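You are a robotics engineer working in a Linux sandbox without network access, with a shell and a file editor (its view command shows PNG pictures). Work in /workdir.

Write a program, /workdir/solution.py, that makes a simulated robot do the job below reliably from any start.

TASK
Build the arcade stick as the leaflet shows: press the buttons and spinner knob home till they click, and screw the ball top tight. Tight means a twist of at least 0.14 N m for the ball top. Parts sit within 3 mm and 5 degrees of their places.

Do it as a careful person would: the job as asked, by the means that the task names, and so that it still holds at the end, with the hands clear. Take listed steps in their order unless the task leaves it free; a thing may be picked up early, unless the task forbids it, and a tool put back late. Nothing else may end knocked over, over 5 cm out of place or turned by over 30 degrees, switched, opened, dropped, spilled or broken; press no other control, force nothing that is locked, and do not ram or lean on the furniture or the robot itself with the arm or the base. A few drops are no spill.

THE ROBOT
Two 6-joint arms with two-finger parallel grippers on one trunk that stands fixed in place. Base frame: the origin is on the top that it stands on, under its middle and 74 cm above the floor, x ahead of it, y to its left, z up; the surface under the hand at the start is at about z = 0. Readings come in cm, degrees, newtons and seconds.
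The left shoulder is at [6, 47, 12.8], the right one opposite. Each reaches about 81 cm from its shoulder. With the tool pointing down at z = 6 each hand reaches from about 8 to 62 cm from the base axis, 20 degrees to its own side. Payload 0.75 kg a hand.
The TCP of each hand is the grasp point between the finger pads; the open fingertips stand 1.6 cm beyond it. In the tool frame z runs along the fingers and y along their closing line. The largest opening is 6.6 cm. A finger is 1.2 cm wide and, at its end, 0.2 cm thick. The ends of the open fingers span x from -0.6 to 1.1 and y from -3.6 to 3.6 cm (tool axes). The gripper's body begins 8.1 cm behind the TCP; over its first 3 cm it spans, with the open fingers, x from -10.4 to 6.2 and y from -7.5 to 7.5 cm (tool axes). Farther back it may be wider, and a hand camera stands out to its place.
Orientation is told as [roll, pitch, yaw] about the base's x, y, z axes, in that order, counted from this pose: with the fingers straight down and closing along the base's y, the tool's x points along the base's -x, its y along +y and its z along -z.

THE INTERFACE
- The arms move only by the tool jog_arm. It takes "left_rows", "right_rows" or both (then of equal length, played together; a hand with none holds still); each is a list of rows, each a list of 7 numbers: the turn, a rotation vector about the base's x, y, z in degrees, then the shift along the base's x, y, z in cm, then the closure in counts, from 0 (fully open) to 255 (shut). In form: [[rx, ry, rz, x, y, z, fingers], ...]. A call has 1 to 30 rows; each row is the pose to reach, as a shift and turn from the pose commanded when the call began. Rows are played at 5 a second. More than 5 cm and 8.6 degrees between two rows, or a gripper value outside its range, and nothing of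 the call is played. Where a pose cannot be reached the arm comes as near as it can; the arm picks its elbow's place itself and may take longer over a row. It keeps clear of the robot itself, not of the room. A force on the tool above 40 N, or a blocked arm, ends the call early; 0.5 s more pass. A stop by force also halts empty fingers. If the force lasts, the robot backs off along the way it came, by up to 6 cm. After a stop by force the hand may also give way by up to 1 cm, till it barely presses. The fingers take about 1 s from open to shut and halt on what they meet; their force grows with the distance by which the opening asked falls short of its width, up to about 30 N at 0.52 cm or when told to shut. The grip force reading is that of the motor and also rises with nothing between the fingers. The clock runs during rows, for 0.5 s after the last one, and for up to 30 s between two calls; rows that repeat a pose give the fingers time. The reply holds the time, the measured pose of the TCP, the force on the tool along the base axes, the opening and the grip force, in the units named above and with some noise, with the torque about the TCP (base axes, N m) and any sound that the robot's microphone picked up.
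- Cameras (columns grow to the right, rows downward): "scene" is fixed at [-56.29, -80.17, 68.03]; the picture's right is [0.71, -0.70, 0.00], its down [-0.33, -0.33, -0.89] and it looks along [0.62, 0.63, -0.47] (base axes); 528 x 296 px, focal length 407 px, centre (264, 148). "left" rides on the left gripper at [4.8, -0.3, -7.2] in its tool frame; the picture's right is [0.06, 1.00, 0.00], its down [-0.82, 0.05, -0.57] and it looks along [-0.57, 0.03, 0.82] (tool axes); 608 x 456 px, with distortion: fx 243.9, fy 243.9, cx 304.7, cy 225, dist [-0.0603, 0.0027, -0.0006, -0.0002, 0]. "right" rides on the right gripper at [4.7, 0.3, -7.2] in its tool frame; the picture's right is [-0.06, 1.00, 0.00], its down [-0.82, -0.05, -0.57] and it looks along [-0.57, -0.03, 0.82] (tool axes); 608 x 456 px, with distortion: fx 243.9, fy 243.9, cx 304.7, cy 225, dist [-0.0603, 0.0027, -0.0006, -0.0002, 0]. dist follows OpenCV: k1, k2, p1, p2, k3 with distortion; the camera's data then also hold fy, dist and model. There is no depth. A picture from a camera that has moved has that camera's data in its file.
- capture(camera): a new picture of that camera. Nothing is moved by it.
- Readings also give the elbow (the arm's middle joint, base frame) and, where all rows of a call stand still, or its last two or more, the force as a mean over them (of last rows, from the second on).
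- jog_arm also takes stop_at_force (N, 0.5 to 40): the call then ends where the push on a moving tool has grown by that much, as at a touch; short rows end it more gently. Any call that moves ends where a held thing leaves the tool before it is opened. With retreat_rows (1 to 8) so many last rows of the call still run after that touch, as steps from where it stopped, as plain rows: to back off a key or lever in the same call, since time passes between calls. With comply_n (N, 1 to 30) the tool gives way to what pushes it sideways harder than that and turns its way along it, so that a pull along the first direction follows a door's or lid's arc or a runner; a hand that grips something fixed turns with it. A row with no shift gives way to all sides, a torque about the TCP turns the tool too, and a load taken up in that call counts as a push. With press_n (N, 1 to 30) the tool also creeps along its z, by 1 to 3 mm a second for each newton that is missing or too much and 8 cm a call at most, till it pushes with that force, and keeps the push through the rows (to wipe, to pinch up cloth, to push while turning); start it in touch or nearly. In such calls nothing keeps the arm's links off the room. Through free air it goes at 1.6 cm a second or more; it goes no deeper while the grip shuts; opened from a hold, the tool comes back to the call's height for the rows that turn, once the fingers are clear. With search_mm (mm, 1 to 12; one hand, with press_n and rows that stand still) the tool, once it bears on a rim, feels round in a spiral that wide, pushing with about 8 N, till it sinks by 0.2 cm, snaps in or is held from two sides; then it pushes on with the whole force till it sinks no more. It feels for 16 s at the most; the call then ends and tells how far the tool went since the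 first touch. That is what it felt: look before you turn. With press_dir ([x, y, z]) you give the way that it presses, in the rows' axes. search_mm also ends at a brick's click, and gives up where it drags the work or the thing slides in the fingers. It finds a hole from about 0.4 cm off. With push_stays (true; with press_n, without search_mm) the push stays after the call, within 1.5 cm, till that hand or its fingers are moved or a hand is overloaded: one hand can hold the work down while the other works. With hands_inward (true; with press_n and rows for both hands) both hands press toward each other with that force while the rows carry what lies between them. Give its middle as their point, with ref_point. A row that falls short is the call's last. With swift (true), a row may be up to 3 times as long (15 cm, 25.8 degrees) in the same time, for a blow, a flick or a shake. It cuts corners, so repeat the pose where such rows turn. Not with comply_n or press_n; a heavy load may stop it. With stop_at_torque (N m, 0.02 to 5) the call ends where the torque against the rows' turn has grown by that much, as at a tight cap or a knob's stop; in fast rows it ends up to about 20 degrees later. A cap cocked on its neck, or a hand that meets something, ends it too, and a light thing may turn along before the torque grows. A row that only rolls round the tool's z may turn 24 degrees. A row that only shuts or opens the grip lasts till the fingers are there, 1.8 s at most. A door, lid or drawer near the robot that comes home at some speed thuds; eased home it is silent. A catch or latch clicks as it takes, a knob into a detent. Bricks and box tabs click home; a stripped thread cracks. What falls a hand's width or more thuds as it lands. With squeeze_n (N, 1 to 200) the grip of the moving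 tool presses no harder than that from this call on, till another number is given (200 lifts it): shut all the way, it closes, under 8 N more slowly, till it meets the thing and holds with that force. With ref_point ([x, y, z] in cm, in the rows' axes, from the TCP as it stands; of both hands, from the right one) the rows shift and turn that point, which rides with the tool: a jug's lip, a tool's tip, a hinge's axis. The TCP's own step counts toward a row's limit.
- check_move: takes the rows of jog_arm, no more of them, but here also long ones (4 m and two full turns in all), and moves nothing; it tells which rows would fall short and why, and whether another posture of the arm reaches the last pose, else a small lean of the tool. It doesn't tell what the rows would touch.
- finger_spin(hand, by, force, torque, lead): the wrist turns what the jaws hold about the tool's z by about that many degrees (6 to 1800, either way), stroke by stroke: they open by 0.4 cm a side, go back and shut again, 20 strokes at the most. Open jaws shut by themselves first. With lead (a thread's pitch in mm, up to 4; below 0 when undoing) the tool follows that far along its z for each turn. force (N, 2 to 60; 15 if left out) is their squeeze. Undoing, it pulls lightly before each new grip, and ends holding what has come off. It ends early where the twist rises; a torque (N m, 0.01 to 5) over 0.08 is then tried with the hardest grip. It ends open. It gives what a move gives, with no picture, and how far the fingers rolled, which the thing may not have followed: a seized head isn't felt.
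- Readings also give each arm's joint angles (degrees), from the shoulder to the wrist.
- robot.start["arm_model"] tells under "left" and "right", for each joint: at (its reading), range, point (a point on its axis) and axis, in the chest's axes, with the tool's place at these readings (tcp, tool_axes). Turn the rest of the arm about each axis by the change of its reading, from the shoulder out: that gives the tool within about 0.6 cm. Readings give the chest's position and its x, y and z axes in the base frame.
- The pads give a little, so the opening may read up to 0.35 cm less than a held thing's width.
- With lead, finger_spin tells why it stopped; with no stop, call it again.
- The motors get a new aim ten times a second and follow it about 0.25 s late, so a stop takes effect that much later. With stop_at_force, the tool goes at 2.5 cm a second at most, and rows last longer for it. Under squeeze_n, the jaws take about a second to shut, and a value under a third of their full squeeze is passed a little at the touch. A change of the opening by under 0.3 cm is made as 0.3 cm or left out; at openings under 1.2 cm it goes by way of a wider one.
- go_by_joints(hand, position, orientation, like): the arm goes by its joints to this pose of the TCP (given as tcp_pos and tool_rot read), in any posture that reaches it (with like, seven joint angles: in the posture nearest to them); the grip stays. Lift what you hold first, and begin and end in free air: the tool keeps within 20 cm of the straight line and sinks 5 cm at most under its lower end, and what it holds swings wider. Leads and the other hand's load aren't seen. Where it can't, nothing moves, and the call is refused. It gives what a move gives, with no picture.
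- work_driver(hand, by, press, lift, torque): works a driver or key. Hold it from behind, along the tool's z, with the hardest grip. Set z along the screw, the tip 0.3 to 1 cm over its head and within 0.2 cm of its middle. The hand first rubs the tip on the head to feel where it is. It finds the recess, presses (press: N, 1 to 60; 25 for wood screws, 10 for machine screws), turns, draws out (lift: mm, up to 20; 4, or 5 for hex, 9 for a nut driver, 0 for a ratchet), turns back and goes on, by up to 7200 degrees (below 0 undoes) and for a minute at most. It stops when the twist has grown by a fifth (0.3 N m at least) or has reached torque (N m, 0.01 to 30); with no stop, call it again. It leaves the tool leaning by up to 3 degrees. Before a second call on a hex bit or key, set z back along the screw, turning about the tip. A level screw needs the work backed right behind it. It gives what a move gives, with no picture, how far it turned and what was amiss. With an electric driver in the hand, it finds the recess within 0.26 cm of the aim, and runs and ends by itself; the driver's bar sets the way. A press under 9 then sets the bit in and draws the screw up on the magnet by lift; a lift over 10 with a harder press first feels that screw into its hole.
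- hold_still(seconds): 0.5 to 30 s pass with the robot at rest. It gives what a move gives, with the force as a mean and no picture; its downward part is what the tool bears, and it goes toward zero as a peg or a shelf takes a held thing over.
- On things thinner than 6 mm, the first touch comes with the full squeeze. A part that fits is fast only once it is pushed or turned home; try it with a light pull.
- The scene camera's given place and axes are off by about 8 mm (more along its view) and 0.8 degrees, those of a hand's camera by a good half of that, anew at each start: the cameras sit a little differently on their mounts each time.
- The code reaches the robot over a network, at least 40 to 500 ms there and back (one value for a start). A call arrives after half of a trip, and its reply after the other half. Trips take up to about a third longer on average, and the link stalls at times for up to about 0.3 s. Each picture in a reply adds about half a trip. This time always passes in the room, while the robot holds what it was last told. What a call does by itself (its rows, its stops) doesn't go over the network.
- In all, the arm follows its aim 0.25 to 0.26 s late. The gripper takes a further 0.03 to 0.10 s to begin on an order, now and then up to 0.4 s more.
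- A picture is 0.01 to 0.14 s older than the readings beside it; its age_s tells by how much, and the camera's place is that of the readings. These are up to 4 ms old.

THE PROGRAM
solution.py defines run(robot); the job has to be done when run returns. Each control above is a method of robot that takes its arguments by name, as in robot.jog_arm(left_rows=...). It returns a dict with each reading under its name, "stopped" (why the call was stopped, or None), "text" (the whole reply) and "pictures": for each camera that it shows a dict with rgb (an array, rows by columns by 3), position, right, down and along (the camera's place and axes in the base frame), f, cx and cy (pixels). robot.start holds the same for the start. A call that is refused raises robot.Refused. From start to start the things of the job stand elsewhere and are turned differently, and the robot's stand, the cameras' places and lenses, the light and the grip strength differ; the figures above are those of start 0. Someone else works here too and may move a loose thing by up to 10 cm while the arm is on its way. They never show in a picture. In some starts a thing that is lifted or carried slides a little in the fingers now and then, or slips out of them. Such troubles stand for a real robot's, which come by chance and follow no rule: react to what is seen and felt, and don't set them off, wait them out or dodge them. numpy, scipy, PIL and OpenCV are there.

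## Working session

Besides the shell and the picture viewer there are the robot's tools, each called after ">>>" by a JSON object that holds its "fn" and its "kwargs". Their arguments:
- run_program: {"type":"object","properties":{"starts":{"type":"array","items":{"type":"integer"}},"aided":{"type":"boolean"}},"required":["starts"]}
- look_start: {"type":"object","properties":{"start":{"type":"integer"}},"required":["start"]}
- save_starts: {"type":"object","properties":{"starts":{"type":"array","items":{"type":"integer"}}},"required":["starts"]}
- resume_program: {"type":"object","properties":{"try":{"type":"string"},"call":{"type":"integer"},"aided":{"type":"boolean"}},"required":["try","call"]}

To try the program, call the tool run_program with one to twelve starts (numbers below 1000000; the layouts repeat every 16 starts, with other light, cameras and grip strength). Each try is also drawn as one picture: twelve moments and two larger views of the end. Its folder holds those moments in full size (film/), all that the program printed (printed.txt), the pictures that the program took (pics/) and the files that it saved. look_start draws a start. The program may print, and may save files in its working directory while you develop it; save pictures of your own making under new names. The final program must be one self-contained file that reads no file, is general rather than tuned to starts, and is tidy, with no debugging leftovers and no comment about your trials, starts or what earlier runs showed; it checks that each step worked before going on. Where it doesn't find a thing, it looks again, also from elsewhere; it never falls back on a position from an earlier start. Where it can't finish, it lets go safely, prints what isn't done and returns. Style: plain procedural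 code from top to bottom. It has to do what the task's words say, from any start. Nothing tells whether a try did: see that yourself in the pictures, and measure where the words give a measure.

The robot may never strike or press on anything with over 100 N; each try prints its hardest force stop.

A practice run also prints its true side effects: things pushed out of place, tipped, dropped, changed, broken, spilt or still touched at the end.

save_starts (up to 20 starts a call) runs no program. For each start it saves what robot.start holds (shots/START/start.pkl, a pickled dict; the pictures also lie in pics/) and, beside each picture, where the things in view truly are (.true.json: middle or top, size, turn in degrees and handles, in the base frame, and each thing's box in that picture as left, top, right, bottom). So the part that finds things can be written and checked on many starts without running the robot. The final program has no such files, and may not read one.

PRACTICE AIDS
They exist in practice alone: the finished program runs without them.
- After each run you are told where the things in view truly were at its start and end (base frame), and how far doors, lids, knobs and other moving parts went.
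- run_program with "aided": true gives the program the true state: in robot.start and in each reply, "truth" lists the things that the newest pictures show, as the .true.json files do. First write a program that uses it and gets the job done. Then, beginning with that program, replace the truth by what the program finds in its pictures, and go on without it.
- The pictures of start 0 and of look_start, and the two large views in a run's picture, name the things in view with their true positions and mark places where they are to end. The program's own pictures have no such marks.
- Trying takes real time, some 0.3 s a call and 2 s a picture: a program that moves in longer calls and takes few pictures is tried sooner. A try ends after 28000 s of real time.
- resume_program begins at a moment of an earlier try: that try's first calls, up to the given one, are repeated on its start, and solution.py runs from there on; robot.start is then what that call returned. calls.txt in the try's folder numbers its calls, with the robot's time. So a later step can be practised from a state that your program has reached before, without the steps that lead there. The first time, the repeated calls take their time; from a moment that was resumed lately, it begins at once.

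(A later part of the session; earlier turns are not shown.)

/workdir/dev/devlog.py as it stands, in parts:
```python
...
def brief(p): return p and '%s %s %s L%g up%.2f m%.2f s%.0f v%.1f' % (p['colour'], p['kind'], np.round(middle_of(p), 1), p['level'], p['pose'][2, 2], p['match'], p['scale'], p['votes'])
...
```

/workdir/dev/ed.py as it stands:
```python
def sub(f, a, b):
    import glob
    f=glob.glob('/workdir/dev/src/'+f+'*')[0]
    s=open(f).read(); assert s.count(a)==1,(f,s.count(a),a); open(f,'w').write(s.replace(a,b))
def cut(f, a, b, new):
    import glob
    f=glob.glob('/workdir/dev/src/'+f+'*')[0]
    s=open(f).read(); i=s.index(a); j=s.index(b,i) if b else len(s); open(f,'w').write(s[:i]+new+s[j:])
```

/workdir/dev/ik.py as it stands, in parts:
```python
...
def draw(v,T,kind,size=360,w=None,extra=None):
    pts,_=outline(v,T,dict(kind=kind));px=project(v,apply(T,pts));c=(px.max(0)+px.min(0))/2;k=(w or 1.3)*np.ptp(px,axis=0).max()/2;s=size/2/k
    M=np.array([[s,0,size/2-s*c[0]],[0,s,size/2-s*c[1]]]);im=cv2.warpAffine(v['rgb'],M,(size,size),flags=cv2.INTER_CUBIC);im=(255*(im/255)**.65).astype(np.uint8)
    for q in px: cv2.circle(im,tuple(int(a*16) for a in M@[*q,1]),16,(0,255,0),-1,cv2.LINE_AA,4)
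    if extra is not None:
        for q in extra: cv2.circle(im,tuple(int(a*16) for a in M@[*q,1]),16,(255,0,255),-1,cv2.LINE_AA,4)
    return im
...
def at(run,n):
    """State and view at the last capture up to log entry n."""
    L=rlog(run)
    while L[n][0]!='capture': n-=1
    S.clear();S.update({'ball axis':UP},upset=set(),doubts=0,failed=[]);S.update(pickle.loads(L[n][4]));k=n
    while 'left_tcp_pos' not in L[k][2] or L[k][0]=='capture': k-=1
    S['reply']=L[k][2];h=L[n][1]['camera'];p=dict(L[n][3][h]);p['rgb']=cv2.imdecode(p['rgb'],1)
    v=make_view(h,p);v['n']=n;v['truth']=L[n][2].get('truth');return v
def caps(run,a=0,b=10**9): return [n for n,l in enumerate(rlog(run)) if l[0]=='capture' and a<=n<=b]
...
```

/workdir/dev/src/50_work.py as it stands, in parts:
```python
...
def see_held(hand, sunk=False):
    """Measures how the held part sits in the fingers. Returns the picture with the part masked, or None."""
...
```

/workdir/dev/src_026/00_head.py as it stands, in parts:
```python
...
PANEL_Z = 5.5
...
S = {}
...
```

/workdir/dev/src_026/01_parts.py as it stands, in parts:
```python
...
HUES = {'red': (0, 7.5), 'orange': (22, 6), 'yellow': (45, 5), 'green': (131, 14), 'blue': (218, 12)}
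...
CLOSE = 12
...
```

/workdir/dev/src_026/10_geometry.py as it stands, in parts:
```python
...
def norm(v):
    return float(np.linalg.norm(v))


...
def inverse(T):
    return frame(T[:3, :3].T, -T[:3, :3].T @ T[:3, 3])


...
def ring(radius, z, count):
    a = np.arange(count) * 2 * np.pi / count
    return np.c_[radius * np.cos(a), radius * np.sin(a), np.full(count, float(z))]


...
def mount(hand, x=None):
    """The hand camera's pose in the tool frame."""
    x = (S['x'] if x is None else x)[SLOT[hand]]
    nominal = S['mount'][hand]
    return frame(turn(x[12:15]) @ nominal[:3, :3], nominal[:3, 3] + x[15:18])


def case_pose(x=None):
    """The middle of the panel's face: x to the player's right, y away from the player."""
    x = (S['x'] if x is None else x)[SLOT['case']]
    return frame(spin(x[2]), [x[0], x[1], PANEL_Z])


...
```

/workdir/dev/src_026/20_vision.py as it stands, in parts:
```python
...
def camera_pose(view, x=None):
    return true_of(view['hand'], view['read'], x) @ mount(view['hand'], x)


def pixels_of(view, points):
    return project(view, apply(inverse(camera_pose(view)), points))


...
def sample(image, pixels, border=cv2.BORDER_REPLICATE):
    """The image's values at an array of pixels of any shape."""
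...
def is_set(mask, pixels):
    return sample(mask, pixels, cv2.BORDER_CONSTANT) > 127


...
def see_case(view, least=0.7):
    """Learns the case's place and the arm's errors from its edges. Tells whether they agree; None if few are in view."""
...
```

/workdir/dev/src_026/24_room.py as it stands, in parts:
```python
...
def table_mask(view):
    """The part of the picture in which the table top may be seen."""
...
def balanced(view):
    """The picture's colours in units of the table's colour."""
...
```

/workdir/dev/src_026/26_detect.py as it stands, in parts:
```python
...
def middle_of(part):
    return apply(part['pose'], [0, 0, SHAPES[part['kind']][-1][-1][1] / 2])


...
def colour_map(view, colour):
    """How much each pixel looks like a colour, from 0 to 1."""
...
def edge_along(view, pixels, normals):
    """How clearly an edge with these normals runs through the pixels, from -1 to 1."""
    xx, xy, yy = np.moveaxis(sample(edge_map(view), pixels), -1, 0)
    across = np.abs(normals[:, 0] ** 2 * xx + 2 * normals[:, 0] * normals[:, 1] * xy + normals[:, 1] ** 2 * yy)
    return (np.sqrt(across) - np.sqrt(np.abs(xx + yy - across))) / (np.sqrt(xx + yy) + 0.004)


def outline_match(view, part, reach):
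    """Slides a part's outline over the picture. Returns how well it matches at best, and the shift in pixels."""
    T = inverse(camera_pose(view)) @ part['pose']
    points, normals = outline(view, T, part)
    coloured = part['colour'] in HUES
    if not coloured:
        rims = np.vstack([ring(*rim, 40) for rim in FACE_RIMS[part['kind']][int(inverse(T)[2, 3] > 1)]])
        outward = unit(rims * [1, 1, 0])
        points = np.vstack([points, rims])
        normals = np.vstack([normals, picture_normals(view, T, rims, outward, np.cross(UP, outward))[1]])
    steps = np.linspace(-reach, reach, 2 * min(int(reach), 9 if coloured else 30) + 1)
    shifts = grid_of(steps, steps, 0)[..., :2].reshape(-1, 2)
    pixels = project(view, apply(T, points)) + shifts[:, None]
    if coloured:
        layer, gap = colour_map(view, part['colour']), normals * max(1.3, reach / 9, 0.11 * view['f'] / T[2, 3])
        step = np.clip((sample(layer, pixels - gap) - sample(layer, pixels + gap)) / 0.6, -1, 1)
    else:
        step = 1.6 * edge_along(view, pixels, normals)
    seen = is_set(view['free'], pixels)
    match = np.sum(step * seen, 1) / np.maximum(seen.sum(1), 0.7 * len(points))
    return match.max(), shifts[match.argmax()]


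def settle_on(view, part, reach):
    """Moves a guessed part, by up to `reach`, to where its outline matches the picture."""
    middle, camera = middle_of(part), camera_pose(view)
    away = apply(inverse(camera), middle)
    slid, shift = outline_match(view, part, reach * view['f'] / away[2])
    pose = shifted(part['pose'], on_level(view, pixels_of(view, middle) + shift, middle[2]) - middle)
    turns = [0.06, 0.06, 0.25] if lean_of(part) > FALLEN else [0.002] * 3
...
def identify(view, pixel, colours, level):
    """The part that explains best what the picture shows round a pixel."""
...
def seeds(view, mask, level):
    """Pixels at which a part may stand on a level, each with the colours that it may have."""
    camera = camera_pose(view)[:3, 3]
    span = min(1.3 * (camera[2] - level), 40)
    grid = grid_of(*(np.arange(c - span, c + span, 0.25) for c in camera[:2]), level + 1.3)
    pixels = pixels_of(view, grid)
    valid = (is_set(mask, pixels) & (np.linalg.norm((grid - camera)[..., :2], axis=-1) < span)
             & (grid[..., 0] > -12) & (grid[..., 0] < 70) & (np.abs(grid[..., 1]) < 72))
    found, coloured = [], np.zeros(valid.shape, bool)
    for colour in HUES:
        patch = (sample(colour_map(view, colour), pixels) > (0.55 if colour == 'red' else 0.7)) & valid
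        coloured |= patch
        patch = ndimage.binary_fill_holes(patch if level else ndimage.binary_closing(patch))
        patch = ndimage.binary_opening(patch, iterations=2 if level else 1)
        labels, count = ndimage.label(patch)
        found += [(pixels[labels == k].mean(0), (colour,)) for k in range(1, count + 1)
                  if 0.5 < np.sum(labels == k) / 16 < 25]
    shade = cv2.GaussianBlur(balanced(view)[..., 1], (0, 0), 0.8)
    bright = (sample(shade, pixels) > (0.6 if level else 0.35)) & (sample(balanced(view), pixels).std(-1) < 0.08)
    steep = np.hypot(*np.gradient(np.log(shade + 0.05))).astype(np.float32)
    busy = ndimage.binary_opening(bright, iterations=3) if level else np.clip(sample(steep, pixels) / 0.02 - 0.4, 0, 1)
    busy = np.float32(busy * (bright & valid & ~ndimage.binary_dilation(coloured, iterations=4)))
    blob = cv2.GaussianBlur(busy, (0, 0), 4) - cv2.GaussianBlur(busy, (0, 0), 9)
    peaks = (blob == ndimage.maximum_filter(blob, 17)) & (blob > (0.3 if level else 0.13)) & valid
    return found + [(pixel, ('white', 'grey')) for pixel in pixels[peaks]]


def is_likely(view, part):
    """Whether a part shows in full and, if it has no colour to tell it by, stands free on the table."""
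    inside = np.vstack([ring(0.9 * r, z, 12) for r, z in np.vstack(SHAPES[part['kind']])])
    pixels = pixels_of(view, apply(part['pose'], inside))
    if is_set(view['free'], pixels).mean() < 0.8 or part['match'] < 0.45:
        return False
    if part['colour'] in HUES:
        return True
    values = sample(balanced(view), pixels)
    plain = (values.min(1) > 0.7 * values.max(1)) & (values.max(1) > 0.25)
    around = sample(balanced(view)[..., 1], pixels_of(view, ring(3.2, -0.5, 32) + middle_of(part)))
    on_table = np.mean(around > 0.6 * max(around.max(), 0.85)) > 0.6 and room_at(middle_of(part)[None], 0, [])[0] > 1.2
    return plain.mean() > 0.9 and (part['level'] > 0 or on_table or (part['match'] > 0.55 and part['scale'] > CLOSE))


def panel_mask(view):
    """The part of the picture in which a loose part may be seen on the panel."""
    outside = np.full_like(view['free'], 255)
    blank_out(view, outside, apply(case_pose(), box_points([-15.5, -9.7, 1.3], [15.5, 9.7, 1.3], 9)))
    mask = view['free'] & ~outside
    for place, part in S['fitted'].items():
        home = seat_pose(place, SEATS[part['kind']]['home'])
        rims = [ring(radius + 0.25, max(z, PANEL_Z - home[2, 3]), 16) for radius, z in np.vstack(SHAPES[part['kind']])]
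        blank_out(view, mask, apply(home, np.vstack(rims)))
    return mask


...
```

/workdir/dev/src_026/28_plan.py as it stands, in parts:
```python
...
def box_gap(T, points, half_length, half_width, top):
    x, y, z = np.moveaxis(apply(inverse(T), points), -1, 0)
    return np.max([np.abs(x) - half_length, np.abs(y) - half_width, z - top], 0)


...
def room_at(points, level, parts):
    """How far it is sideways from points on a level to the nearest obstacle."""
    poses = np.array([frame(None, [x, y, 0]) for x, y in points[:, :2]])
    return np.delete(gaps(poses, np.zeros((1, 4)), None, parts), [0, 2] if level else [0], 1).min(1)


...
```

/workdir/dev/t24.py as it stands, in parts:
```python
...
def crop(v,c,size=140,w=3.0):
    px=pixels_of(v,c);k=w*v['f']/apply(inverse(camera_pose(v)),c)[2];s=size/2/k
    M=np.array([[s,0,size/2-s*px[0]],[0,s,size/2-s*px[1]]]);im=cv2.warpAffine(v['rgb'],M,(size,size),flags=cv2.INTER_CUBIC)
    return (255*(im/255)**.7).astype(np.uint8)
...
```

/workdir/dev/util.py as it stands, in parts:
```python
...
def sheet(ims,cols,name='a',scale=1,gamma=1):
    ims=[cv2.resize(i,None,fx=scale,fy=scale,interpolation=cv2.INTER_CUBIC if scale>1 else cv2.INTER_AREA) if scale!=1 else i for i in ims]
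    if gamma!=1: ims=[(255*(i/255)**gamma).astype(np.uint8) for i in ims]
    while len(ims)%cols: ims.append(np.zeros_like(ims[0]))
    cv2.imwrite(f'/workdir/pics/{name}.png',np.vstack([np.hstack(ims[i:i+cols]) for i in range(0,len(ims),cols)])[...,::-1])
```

```bash
cd /workdir/dev; export OMP_NUM_THREADS=1; cat > t45.py <<'E'
from t24 import *
run='026_start54';ims=[];G=see_held.__globals__
for n in (540,543,549):
    v=at(run,n);h=v['hand'];G['look']=lambda h:v;see_held(h,n==549);p=S['held'][h];ims.append(draw(v,inverse(mount(h))@p['grip'],'knob',200,1.4))
for n in caps(run,550,1000):
    v=at(run,n);c=np.array([30.9,6.3,7.1])
    if is_set(v['free'],pixels_of(v,c+ring(1.5,0,8))).all() and len(ims)<21:
        im=crop(v,c,200,5);cv2.putText(im,str(n),(2,14),0,.5,(255,255,0));ims.append(im)
sheet(ims,7)
E
python t45.py
```

```text
(no output)
```

View /workdir/pics/a.png

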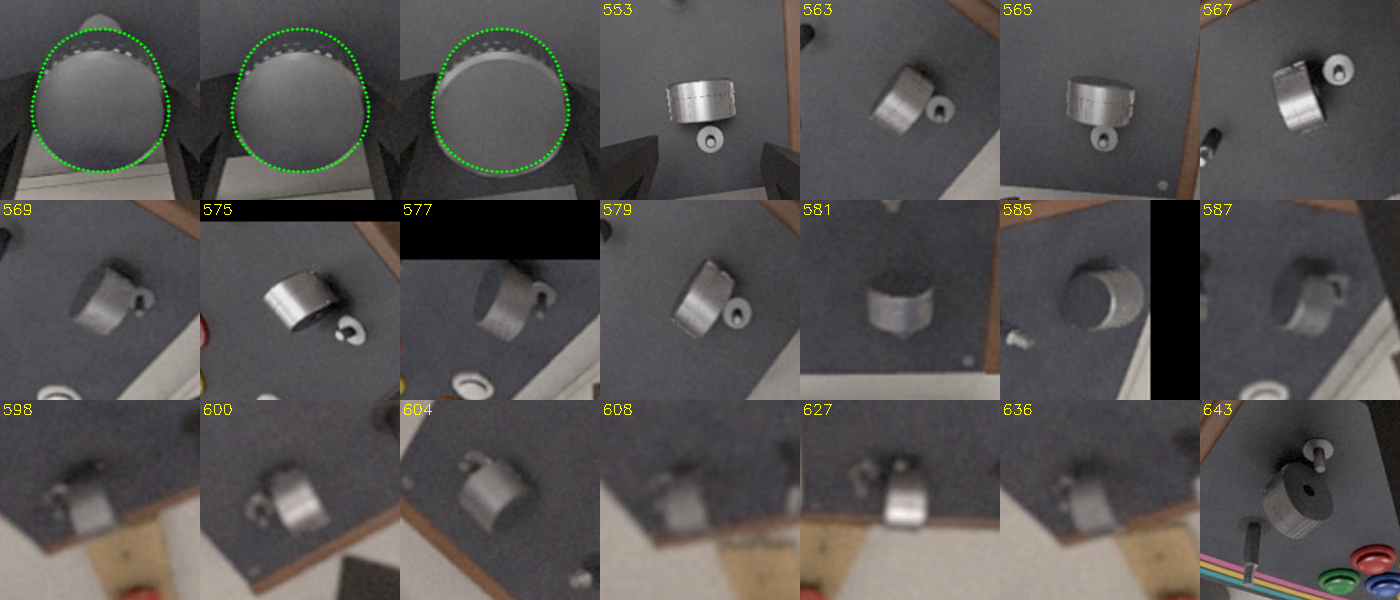

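```bash
cd /workdir/dev; export OMP_NUM_THREADS=1; cat > t46.py <<'E'
from t24 import *
run='026_start54';ims=[];good=0;tot=0
for n in caps(run,553,712):
    v=at(run,n);see_case(v);S['upset']={('knob','grey')};c=np.array([31.6,6.4,7.2]);vis=is_set(v['free'],pixels_of(v,c+ring(1.8,0,8))).all();hit=None
    for level in(0,PANEL_Z):
      for px,col in seeds(v,panel_mask(v) if level else table_mask(v),level):
        if col[0]!='white': continue
        p=identify(v,px,col,level)
        if p and level and norm((middle_of(p)-c)[:2])<2: hit=p;print('  true',n,brief(p),p['pose'][:3,2],is_likely(v,p))
        elif p and is_likely(v,p):
            print(len(ims),n,brief(p));im=draw(v,inverse(camera_pose(v))@p['pose'],'knob',140,2.6);cv2.putText(im,'%d %.2f'%(len(ims),p['match']),(2,14),0,.5,(255,255,0));ims.append(im)
    if vis and not hit: print('  noseed',n)
if ims: sheet(ims[:40],10)
E
python t46.py 2>&1 | cut -c1-110 | grep -v noseed | head -50
```

```text
0 553 grey knob [25.4 15.1  1.6] L0 up0.00 m0.46 s11
1 571 grey knob [38.3 12.1  1.6] L0 up-0.01 m0.47 s5
2 579 grey knob [ 35.  -22.1   7.1] L5.5 up-0.00 m0.56 s6
3 581 grey knob [37.  14.5  1.6] L0 up-0.01 m0.58 s6
4 581 grey knob [ 17.8 -10.6   7.1] L5.5 up-0.03 m0.46 s7
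5 583 grey knob [17.3 13.5  1.6] L0 up-0.01 m0.57 s7
6 583 grey knob [ 19.8 -12.9   7.1] L5.5 up0.00 m0.54 s7
7 606 grey knob [-6.8  0.   1.6] L0 up-0.00 m0.72 s6
8 610 grey knob [ 53.3 -31.3   1.6] L0 up0.00 m0.75 s6
9 610 grey knob [ 19.9 -15.3   7.1] L5.5 up0.00 m0.52 s7
10 638 grey knob [-2.2 -8.5  1.6] L0 up-0.00 m0.77 s6
11 640 grey knob [ 37.8 -21.6   1.6] L0 up0.00 m0.61 s7
12 665 grey knob [-4.3  5.   1.6] L0 up0.00 m0.66 s16
13 704 grey knob [-4.8  1.2  1.6] L0 up0.00 m0.58 s16
14 706 grey knob [-4.9 -0.   1.6] L0 up0.00 m0.69 s17
15 706 grey knob [-3.5  5.2  1.6] L0 up0.03 m0.64 s17
16 708 grey knob [-4.9  0.2  1.6] L0 up0.00 m0.58 s16
17 708 grey knob [-4.8 -1.   1.6] L0 up0.00 m0.58 s16
```

View /workdir/pics/a.png

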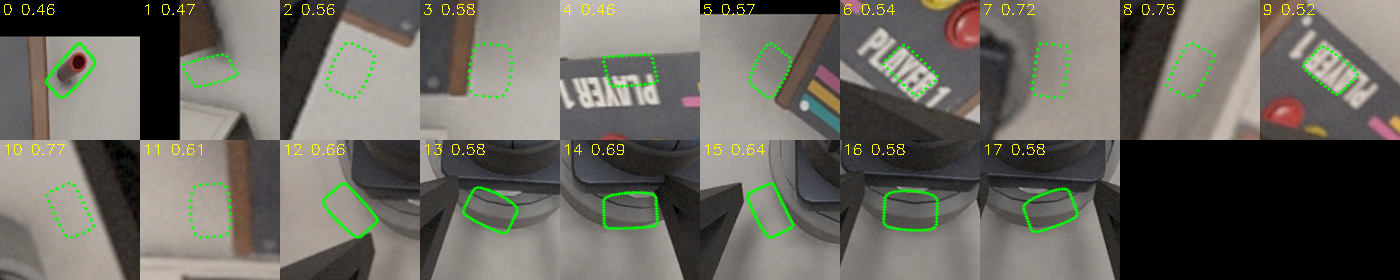

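```bash
cd /workdir/dev; export OMP_NUM_THREADS=1; python - <<'E'
from ed import *
cut('26',"    if coloured:\n        layer, gap","    return match.max()",'''    seen = is_set(view['free'], pixels)
    if coloured:
        layer, gap = colour_map(view, part['colour']), normals * max(1.3, reach / 9, 0.11 * view['f'] / T[2, 3])
        step = np.clip((sample(layer, pixels - gap) - sample(layer, pixels + gap)) / 0.6, -1, 1)
        weights = np.ones((len(points), 1))
    else:
        step = 1.8 * edge_along(view, pixels, normals)
        weights = (normals @ ring(1, 0, 12)[:6, :2].T) ** 4
    by_direction = (step * seen) @ weights / np.maximum(seen @ weights, 0.7 * weights.sum(0))
    match = (by_direction.mean(1) + by_direction.min(1)) / 2
''')
cut('26',"    shade = cv2.GaussianBlur(balanced(view)[..., 1], (0, 0), 0.8)","    busy = np.float32(",'''    shade = cv2.GaussianBlur(balanced(view)[..., 1], (0, 0), 0.8)
    least = 1.25 * np.median(sample(shade, pixels[valid])) if level and valid.any() else 0.35
    bright = (sample(shade, pixels) > least) & (sample(balanced(view), pixels).std(-1) < 0.08)
    steep = np.hypot(*np.gradient(np.log(shade + 0.05))).astype(np.float32)
    busy = ndimage.binary_opening(bright, iterations=2) if level else np.clip(sample(steep, pixels) / 0.02 - 0.4, 0, 1)
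''')
sub('26',"(blob > (0.3 if level else 0.13))","(blob > (0.2 if level else 0.13))")
cut('26',"    if is_set(view['free'], pixels).mean() < 0.8","def panel_mask",'''    if is_set(view['free'], pixels).mean() < 0.8 or part['match'] < 0.45:
        return False
    if part['colour'] in HUES:
        return True
    values = sample(balanced(view), pixels)
    if np.mean((values.min(1) > 0.7 * values.max(1)) & (values.max(1) > (0.1 if part['level'] else 0.25))) < 0.9:
        return False
    if part['level']:
        return box_gap(case_pose(), middle_of(part), 15, 9.5, 99) < 0
    around = sample(balanced(view)[..., 1], pixels_of(view, ring(3.2, -0.5, 32) + middle_of(part)))
    on_table = np.mean(around > 0.6 * max(around.max(), 0.85)) > 0.6 or (part['match'] > 0.55 and part['scale'] > CLOSE)
    return on_table and room_at(middle_of(part)[None], 0, [])[0] > 0.8


''')
E
python t46.py 2>&1 | cut -c1-110 | head -70
```

```text
0 553 grey knob [25.4 15.1  1.6] L0 up0.00 m0.46 s11
  true 553 grey knob [30.9  6.5  7.1] L5.5 up0.00 m0.88 s17 [1. 0. 0.] True
  true 563 grey knob [30.9  6.4  7.1] L5.5 up0.00 m0.69 s10 [1. 0. 0.] True
  true 565 grey knob [30.9  6.5  7.1] L5.5 up0.00 m0.91 s11 [1. 0. 0.] True
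  true 567 grey knob [30.7  6.5  7.1] L5.5 up0.00 m0.69 s11 [-1.  0.  0.] True
  true 569 grey knob [31.   6.2  7. ] L5.5 up0.02 m0.68 s9 [ 0.99 -0.15  0.02] True
  noseed 575
  true 577 grey knob [30.9  6.5  7.1] L5.5 up0.00 m0.77 s7 [-1.  0.  0.] True
  true 577 grey knob [33.4  6.7  7.1] L5.5 up0.01 m0.29 s7 [0.95 0.33 0.01] False
  true 579 grey knob [30.9  6.6  7.1] L5.5 up0.00 m0.77 s8 [1. 0. 0.] True
  true 581 grey knob [31.4  6.4  6.4] L5.5 up1.00 m0.62 s7 [ 0. -0.  1.] True
1 581 grey knob [33.8 -2.8  7.1] L5.5 up0.00 m0.79 s7
2 583 grey knob [ 19.7 -13.    7.1] L5.5 up0.00 m0.65 s7
  noseed 585
  true 587 grey knob [30.8  6.2  7.1] L5.5 up0.00 m0.57 s5 [-1.  0.  0.] True
  true 596 grey knob [30.9  5.6  7.1] L5.5 up-0.01 m0.52 s5 [-0.33 -0.95 -0.01] False
3 596 grey knob [ 34.7 -15.3   6.4] L5.5 up1.00 m0.71 s8
  noseed 598
  true 600 grey knob [30.9  5.7  7.1] L5.5 up-0.00 m0.65 s7 [ 1.  -0.1 -0. ] True
4 602 grey knob [33.7 -3.1  7.1] L5.5 up0.00 m0.71 s7
5 602 grey knob [ 34.1 -14.5   7.1] L5.5 up0.00 m0.51 s6
6 602 grey knob [ 34.  -13.9   7.1] L5.5 up0.00 m0.89 s6
  true 604 grey knob [30.9  6.3  7.2] L5.5 up-0.02 m0.55 s7 [ 1.    0.   -0.02] True
  noseed 608
7 610 grey knob [ 19.9 -15.3   7.1] L5.5 up0.00 m0.51 s7
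8 610 grey knob [ 19.9 -15.5   7.1] L5.5 up0.00 m0.48 s7
  noseed 627
9 631 grey knob [ 34.3 -14.2   7. ] L5.5 up0.01 m0.57 s7
  noseed 636
10 638 grey knob [ 20.  -14.1   7.1] L5.5 up0.00 m0.49 s11
11 638 grey knob [33.9 -3.4  7.1] L5.5 up0.00 m0.67 s7
12 638 grey knob [ 34.4 -14.2   7.1] L5.5 up0.00 m0.59 s9
13 640 grey knob [ 33.6 -13.8   7.1] L5.5 up0.00 m0.91 s8
  noseed 643
  true 647 grey knob [31.   6.4  7.1] L5.5 up0.00 m1.04 s11 [1. 0. 0.] False
  true 649 grey knob [31.   6.5  7.1] L5.5 up0.01 m0.65 s10 [ 1.   -0.04  0.01] False
  true 651 grey knob [31.   6.3  7.1] L5.5 up0.00 m0.56 s8 [1. 0. 0.] True
  noseed 654
  noseed 656
  true 658 grey knob [31.1  6.7  7.1] L5.5 up0.00 m0.52 s7 [1. 0. 0.] True
  noseed 662
```

```bash
cd /workdir/dev; wc -l src/*.py; cat src/00_head.py src/01_parts.py src/10_geometry.py
```

```text
   53 src/00_head.py
   51 src/01_parts.py
  229 src/10_geometry.py
  290 src/20_vision.py
   65 src/22_outline.py
   85 src/24_room.py
  280 src/26_detect.py
  197 src/28_plan.py
  173 src/30_motion.py
   96 src/40_look.py
  342 src/50_work.py
 1861 total
"""Builds the arcade stick as its leaflet shows. Lengths are in cm, angles in radians."""
import itertools
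import re

import cv2
import numpy as np
from scipy import ndimage
from scipy.spatial.transform import Rotation

HANDS = ('left', 'right')
UP = np.array([0.0, 0.0, 1.0])
DOWN = np.diag([-1.0, 1.0, -1.0])
DEG = np.pi / 180

# The filter's state holds for each arm: joint offsets (6), sag (3), a shift (3), the camera mount's error (6)
# and an error that belongs to the present posture (6); then the case's x, y and yaw.
SLOT = {'left': slice(0, 24), 'right': slice(24, 48), 'case': slice(48, 51)}
ARM_SD = ([1 * DEG] * 3 + [3 * DEG] * 3 + [0.5 * DEG] * 3 + [0.2, 0.2, 0.4] + [0.35 * DEG] * 3 + [0.6] * 3
          + [0.08 * DEG] * 3 + [0.04] * 3)
STIFFNESS = np.array([43, 265, 227, 10, 37, 10.0])

PANEL_Z = 5.5
COLUMNS = (-0.8, 2.8, 6.5, 10.2)
HOLES = {**{('near', k): (u, v) for k, (u, v) in enumerate(zip(COLUMNS, (-3.7, -2.3, -2.3, -2.9)))},
         **{('far', k): (u, v) for k, (u, v) in enumerate(zip(COLUMNS, (0.2, 1.6, 1.6, 1.0)))},
         **{('back', k): (u, 7.0) for k, u in enumerate(COLUMNS)}}
STICK, SPINNER, LETTERS = (-9.8, -1.2), (-10.5, 6.6), (4, -6)

# The leaflet's steps in their order: the part, its colour and its place.
STEPS = (('large', 'red', ('far', 0)), ('large', 'yellow', ('far', 1)),
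         ('large', 'green', ('near', 0)), ('large', 'blue', ('near', 1)),
         ('large', 'blue', ('far', 2)), ('large', 'green', ('far', 3)),
         ('large', 'yellow', ('near', 2)), ('large', 'red', ('near', 3)),
         ('small', 'white', ('back', 0)), ('small', 'orange', ('back', 1)),
         ('small', 'orange', ('back', 2)), ('small', 'white', ('back', 3)),
         ('knob', 'grey', 'knob'), ('sleeve', 'red', 'sleeve'), ('washer', 'red', 'washer'), ('ball', 'red', 'ball'))
# Where the left hand looks round from, mirrored for the right: bearing, radius, height, roll and tilt.
SURVEY = ((25, 18, 27, 0, 0), (20, 33, 29, 0, 10), (-15, 42, 29, 0, 10), (-40, 30, 29, 0, 55), (-45, 46, 29, 0, 15),
          (-60, 44, 29, 70, 0), (-65, 44, 29, -70, 0), (-95, 30, 27, 0, 0), (-65, 20, 27, 0, 0), (-25, 26, 27, 0, 0))

S = {}


STRIPES = ((-6.755, 3.52, (1, 0, 0.4)), (-7.775, 2.05, (1, 0.7, -0.2)), (-8.778, 0.61, (-0.3, 1, 0.8)))
LETTER_EDGES = (((5.52, -8.6), (5.52, -6.9), (-1, 0), 6), ((13.32, -8.6), (13.32, -6.9), (1, 0), 6),
                ((5.7, -6.715), (6.1, -6.715), (0, 1), 3), ((6.95, -8.87), (7.4, -8.87), (0, -1), 3))
FINGER_EDGES = (((1.31, 1.13, -0.57), (0.92, 0.25, 1.43), (1, 1, 0), 14),
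                ((0.64, 0.0, 1.59), (0.15, 0.0, 1.6), (0, -1, 1), 6),
                ((-0.18, 0.02, 1.37), (-1.63, 0.42, -2.54), (-1, -1, 0), 14))
FINGER_SHADOW = (((-0.1, 0, 1.6), (0.9, 0, 1.6), (0.9, 0.2, 1.6), (1.65, 1.9, -2.3), (2.2, 1.6, -3.4), (2.3, 5.5, -3.6),
                  (0, 9, -6.5), (-3.4, 0.7, -7)),)


# Each part is a body of revolution: convex pieces, each a list of (radius, height over the part's foot).
SHAPES = {
    'large': (((1.42, 0), (1.46, 0.1), (1.45, 1.6)), ((1.665, 1.62), (1.665, 1.72), (1.55, 1.96)),
              ((1.25, 2.0), (1.25, 2.25), (1.06, 2.38), (0.5, 2.5))),
    'small': (((1.12, 0), (1.17, 0.1), (1.15, 1.6)), ((1.365, 1.62), (1.365, 1.75), (1.25, 1.96)),
              ((0.96, 2.0), (0.96, 2.25), (0.78, 2.39), (0.4, 2.5))),
    'knob': (((1.54, 0), (1.62, 0.1), (1.62, 1.62), (1.49, 1.8)),),
    'sleeve': (((0.64, 0), (0.64, 2.55)),),
    'washer': (((1.88, 0), (1.87, 0.19)),),
    'ball': (tuple((1.75 * np.sin(a), 1.55 - 1.75 * np.cos(a)) for a in np.linspace(0.483, 3.05, 19)),)}
COLOURS = {'red': (1, 0.2, 0.18), 'orange': (1, 0.5, 0.1), 'yellow': (1, 0.8, 0.12), 'green': (0.2, 1, 0.35),
           'blue': (0.2, 0.42, 1), 'white': (1, 1, 1), 'grey': (1, 1, 1)}


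HUES = {'red': (0, 7.5), 'orange': (22, 6), 'yellow': (45, 5), 'green': (131, 14), 'blue': (218, 12)}
# The rings that show on the parts without a colour, seen from below and from above.
FACE_RIMS = {'small': (((1.14, 0.05),), ((1.33, 1.82), (0.97, 2.1))), 'knob': (((1.57, 0.03),), ((1.5, 1.79),) * 2)}
# A ring on a part's top whose near half shows from close by: radius, height, and whether it is lighter outside.
CREASES = {'large': (1.305, 1.96, 1), 'small': (1.01, 1.96, 1), 'knob': (1.59, 1.66, -1)}
# The leans, in degrees, at which a fallen part comes to rest.
FALLS = {'large': (83, 148, 180), 'small': (83, 143, 180), 'knob': (90, 180), 'sleeve': (90,)}
CLICKING = ('large', 'small', 'knob')
PEG_Z = 2.0
CLOSE = 12
TIGHT, PITCH, STROKE = 0.25, 1.0, 120
FALLEN = 14 * DEG
PADS = np.array([0.25, 0, 1])

# How a part is held: the height on its axis that the pads take, how far beyond the TCP that lies,
# and the opening to take it, to let it go and as it reads while it is held.
GRIPS = {'large': dict(height=1.75, depth=1.15, take=4.8, leave=3.9, width=3.15),
         'small': dict(height=1.75, depth=1.15, take=4.2, leave=3.3, width=2.55),
         'knob': dict(height=1.1, depth=1.1, take=4.8, leave=3.9, width=3.08),
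         'sleeve': dict(height=1.7, depth=1.1, take=3.0, leave=2.2, width=1.22),
         'washer': dict(height=0.1, depth=1.0, take=5.4, leave=4.6, width=3.65),
         'ball': dict(height=1.55, depth=0.75, take=5.0, leave=4.4, width=3.3)}

# Heights of a part's foot over the panel: where it meets its seat, where it has entered,
# where the fingers let it go and where it is home.
SEATS = {'large': dict(mouth=0, entered=-0.4, free=-1.15, home=-1.62),
         'small': dict(mouth=0, entered=-0.4, free=-1.15, home=-1.62),
         'knob': dict(mouth=1.5, entered=1.3, free=0.9, home=0.4),
         'sleeve': dict(mouth=3.6, entered=3.1, free=0.7, home=0.1),
         'washer': dict(mouth=2.65, entered=2.25, free=0.7, home=0.1),
         'ball': dict(mouth=3.6, entered=3.35, free=3.0, home=2.75)}

LEAFLET_LEAN = 60 * DEG
# The leaflet's print in rough: a shade and the corners of its patch, to the right of the middle and up the page.
LEAFLET_PRINT = ((0.2, (-16, 4.2, -14, 9.1, -4.2, 6.5, -6.2, 1.7)), (0.2, (4.7, 1.7, 15.5, 1.7, 15.5, 8.3, 4.7, 8.3)),
                 (0.2, (-19.7, 21.3, -17.8, 25, -10.6, 23, -12, 19.3)), (0.6, (-19.5, 28, 0.4, 28, 0.4, 30, -19.5, 30)),
                 (0.55, (-10, 18.8, 19.6, 18.8, 19.6, 24.5, -10, 24.5)), (0.7, (-18, 10.5, 20, 10.5, 20, 15, -18, 15)))
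# ---------------------------------------------------------------- geometry

def unit(v):
    v = np.asarray(v, float)
    return v / (np.linalg.norm(v, axis=-1, keepdims=True) + 1e-12)


def norm(v):
    return float(np.linalg.norm(v))


def wrap(angle):
    return (angle + np.pi) % (2 * np.pi) - np.pi


def turn(rotvec):
    return cv2.Rodrigues(np.asarray(rotvec, float))[0]


def rotvec(R):
    return Rotation.from_matrix(R).as_rotvec()


def spin(angle):
    return turn([0, 0, angle])


def swing(a, b):
    """The least rotation that takes direction a to direction b."""
    a, b = unit(a), unit(b)
    axis = np.cross(a, b)
    if norm(axis) < 1e-9 and a @ b < 0:
        return turn(np.pi * unit(np.cross(a, [0.6, 0.8, 0.01])))
    return turn(unit(axis) * np.arctan2(norm(axis), a @ b))


def angle_between(a, b):
    return float(np.arccos(np.clip(unit(a) @ unit(b), -1, 1)))


def frame(R=None, p=(0, 0, 0)):
    T = np.eye(4)
    if R is not None:
        T[:3, :3] = R
    T[:3, 3] = p
    return T


def inverse(T):
    return frame(T[:3, :3].T, -T[:3, :3].T @ T[:3, 3])


def apply(T, points):
    return np.asarray(points, float) @ T[:3, :3].T + T[:3, 3]


def offset(x):
    return frame(turn(x[:3]), x[3:])


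def offset_of(T):
    return np.r_[rotvec(T[:3, :3]), T[:3, 3]]


def spread_in(T, doubts):
    """The covariance of the pose T, whose errors are independent turns and shifts in the frame that T is given in."""
    back = T[:3, :3].T
    A = np.block([[back, np.zeros((3, 3))], [back @ np.cross(np.eye(3), T[:3, 3]).T, back]])
    return A @ np.diag(np.square(doubts)) @ A.T


def shifted(T, step):
    return frame(T[:3, :3], T[:3, 3] + np.asarray(step, float))


def raised(T, height):
    return shifted(T, [0, 0, height])


def ring(radius, z, count):
    a = np.arange(count) * 2 * np.pi / count
    return np.c_[radius * np.cos(a), radius * np.sin(a), np.full(count, float(z))]


# ---------------------------------------------------------------- arm model

def joint_axes(hand, T):
    """Axes of the six joints and points on them, for the tool pose T."""
    shoulder = S['shoulder'][hand]
    upper, fore, palm = S['links']
    wrist = T[:3, 3] - palm * T[:3, 2]
    reach = wrist - shoulder
    span = min(norm(reach), upper + fore - 1e-3)
    side = unit(np.cross(UP, reach))
    lift = np.arccos(np.clip((upper ** 2 + span ** 2 - fore ** 2) / (2 * upper * span), -1, 1))
    elbow = shoulder + upper * turn(-side * lift) @ unit(reach)
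    forearm = unit(wrist - elbow)
    axes = np.array([UP, side, side, forearm, unit(np.cross(forearm, T[:3, 2])), T[:3, 2]])
    return axes, np.array([shoulder, shoulder, elbow, wrist, wrist, wrist])


def true_of(hand, read, x=None):
    """Where the tool truly is when its pose reads as `read`."""
    x = (S['x'] if x is None else x)[SLOT[hand]]
    axes, points = joint_axes(hand, read)
    errors = x[:6].copy()
    for k, joint in enumerate((1, 2, 4)):
        lever = np.cross(read[:3, 3] - points[joint], -UP) @ axes[joint]
        errors[joint] += x[6 + k] * lever / 50
    T = read
    for axis, point, error in zip(axes[::-1], points[::-1], errors[::-1]):
        R = turn(axis * error)
        T = frame(R, point - R @ point) @ T
    return shifted(T, x[9:12]) @ offset(x[18:24])


def read_of(hand, T):
    """The reading at which the tool truly is at T."""
    read = T
    for _ in range(4):
        got = true_of(hand, read)
        read = frame(T[:3, :3] @ got[:3, :3].T @ read[:3, :3], read[:3, 3] + T[:3, 3] - got[:3, 3])
    return read


def mount(hand, x=None):
    """The hand camera's pose in the tool frame."""
    x = (S['x'] if x is None else x)[SLOT[hand]]
    nominal = S['mount'][hand]
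    return frame(turn(x[12:15]) @ nominal[:3, :3], nominal[:3, 3] + x[15:18])


def case_pose(x=None):
    """The middle of the panel's face: x to the player's right, y away from the player."""
    x = (S['x'] if x is None else x)[SLOT['case']]
    return frame(spin(x[2]), [x[0], x[1], PANEL_Z])


def seat_pose(place, height):
    """The pose of a part that stands on the axis of its place, with its foot so high over the panel."""
    return case_pose() @ frame(None, [*HOLES.get(place, SPINNER if place == 'knob' else STICK), height])


def read_pose(hand):
    reply = S['reply']
    R = Rotation.from_euler('xyz', reply[hand + '_tool_rot'], degrees=True).as_matrix() @ DOWN
    return frame(R, reply[hand + '_tcp_pos'])


def tool_pose(hand):
    return true_of(hand, read_pose(hand))


def picture_pose(picture):
    u, _, vt = np.linalg.svd(np.array([picture['right'], picture['down'], picture['along']]).T)
    return frame(u @ vt, picture['position'])


def set_up(robot):
    S.clear()
    S.update(robot=robot, reply=robot.start, x=np.zeros(51), P=np.diag(np.square(ARM_SD * 2 + [0, 0, 0])),
             shoulder={}, mount={}, last_seen={}, grip={}, held={}, fitted={}, parts=[],
             leaflet=None, board=None, heard='', busy='right', upset=set(), doubts=0, failed=[])
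    S['ball axis'], S['ball guess'] = UP, np.array([1.0, 0, 0])
    S['table colour'] = {hand: np.full(3, 140.0) for hand in HANDS}
    for hand in HANDS:
        model = robot.start['arm_model'][hand]
        points = np.array(model['point'])
        S['shoulder'][hand] = points[1] + robot.start['chest position']
        S['links'] = norm(points[3] - points[1]), norm(points[5] - points[3]), norm(model['tcp'] - points[5])
        S['mount'][hand] = inverse(read_pose(hand)) @ picture_pose(robot.start['pictures'][hand])
        S['last_seen'][hand] = read_pose(hand)
        S['grip'][hand] = 0
        S['held'][hand] = None


# ---------------------------------------------------------------- self-calibration (a Kalman filter)

def slopes(predict, x):
    """How the pose given by predict(x) changes with each element of x."""
    back = inverse(predict(x))
    H = np.zeros((6, len(x)))
    for k in np.flatnonzero(np.diag(S['P']) > 0):
        D = back @ predict(x + 1e-5 * (np.arange(len(x)) == k))
        H[:, k] = np.r_[D[2, 1], D[0, 2], D[1, 0], D[:3, 3]] / 1e-5
    return H


def pose_spread(predict):
    H = slopes(predict, S['x'])
    return H @ S['P'] @ H.T + np.diag(np.square([3e-4] * 3 + [0.01] * 3))


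def learn(predict, seen, before, after):
    """Takes in that a pose, expected with covariance `before`, was seen with covariance `after`."""
    x = S['x']
    for _ in range(3):
        H = slopes(predict, x)
        spread = H @ S['P'] @ H.T + np.diag(np.square([3e-4] * 3 + [0.01] * 3))
        gain = S['P'] @ H.T @ np.linalg.inv(spread)
        x = S['x'] + gain @ (offset_of(inverse(predict(x)) @ seen) + H @ (x - S['x']))
    information = np.linalg.inv(after) - np.linalg.inv(before)
    P = S['P'] - gain @ (spread - np.linalg.inv(np.linalg.inv(spread) + information)) @ gain.T
    S['x'], S['P'] = x, (P + P.T) / 2


def forget_local_error(hand, read):
    """The part of the error that belongs to one posture fades as the hand moves on."""
    step = offset_of(inverse(S['last_seen'][hand]) @ read)
    keep = 0.9 * np.exp(-norm(step[3:]) / 15 - norm(step[:3]))
    S['last_seen'][hand] = read
    local = np.arange(51)[SLOT[hand]][18:]
    S['x'][local] *= keep
    S['P'][local] *= keep
    S['P'][:, local] *= keep
    S['P'][local, local] += (1 - keep ** 2) * np.square(ARM_SD[18:])


def doubt_case(shift, angle):
    where = np.arange(51)[SLOT['case']]
    S['P'][where, where] += np.square([shift, shift, angle])




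def place_case(where):
    S['x'][SLOT['case']] = where
    S['P'][SLOT['case']] = S['P'][:, SLOT['case']] = 0
    doubt_case(3, 0.1)
```

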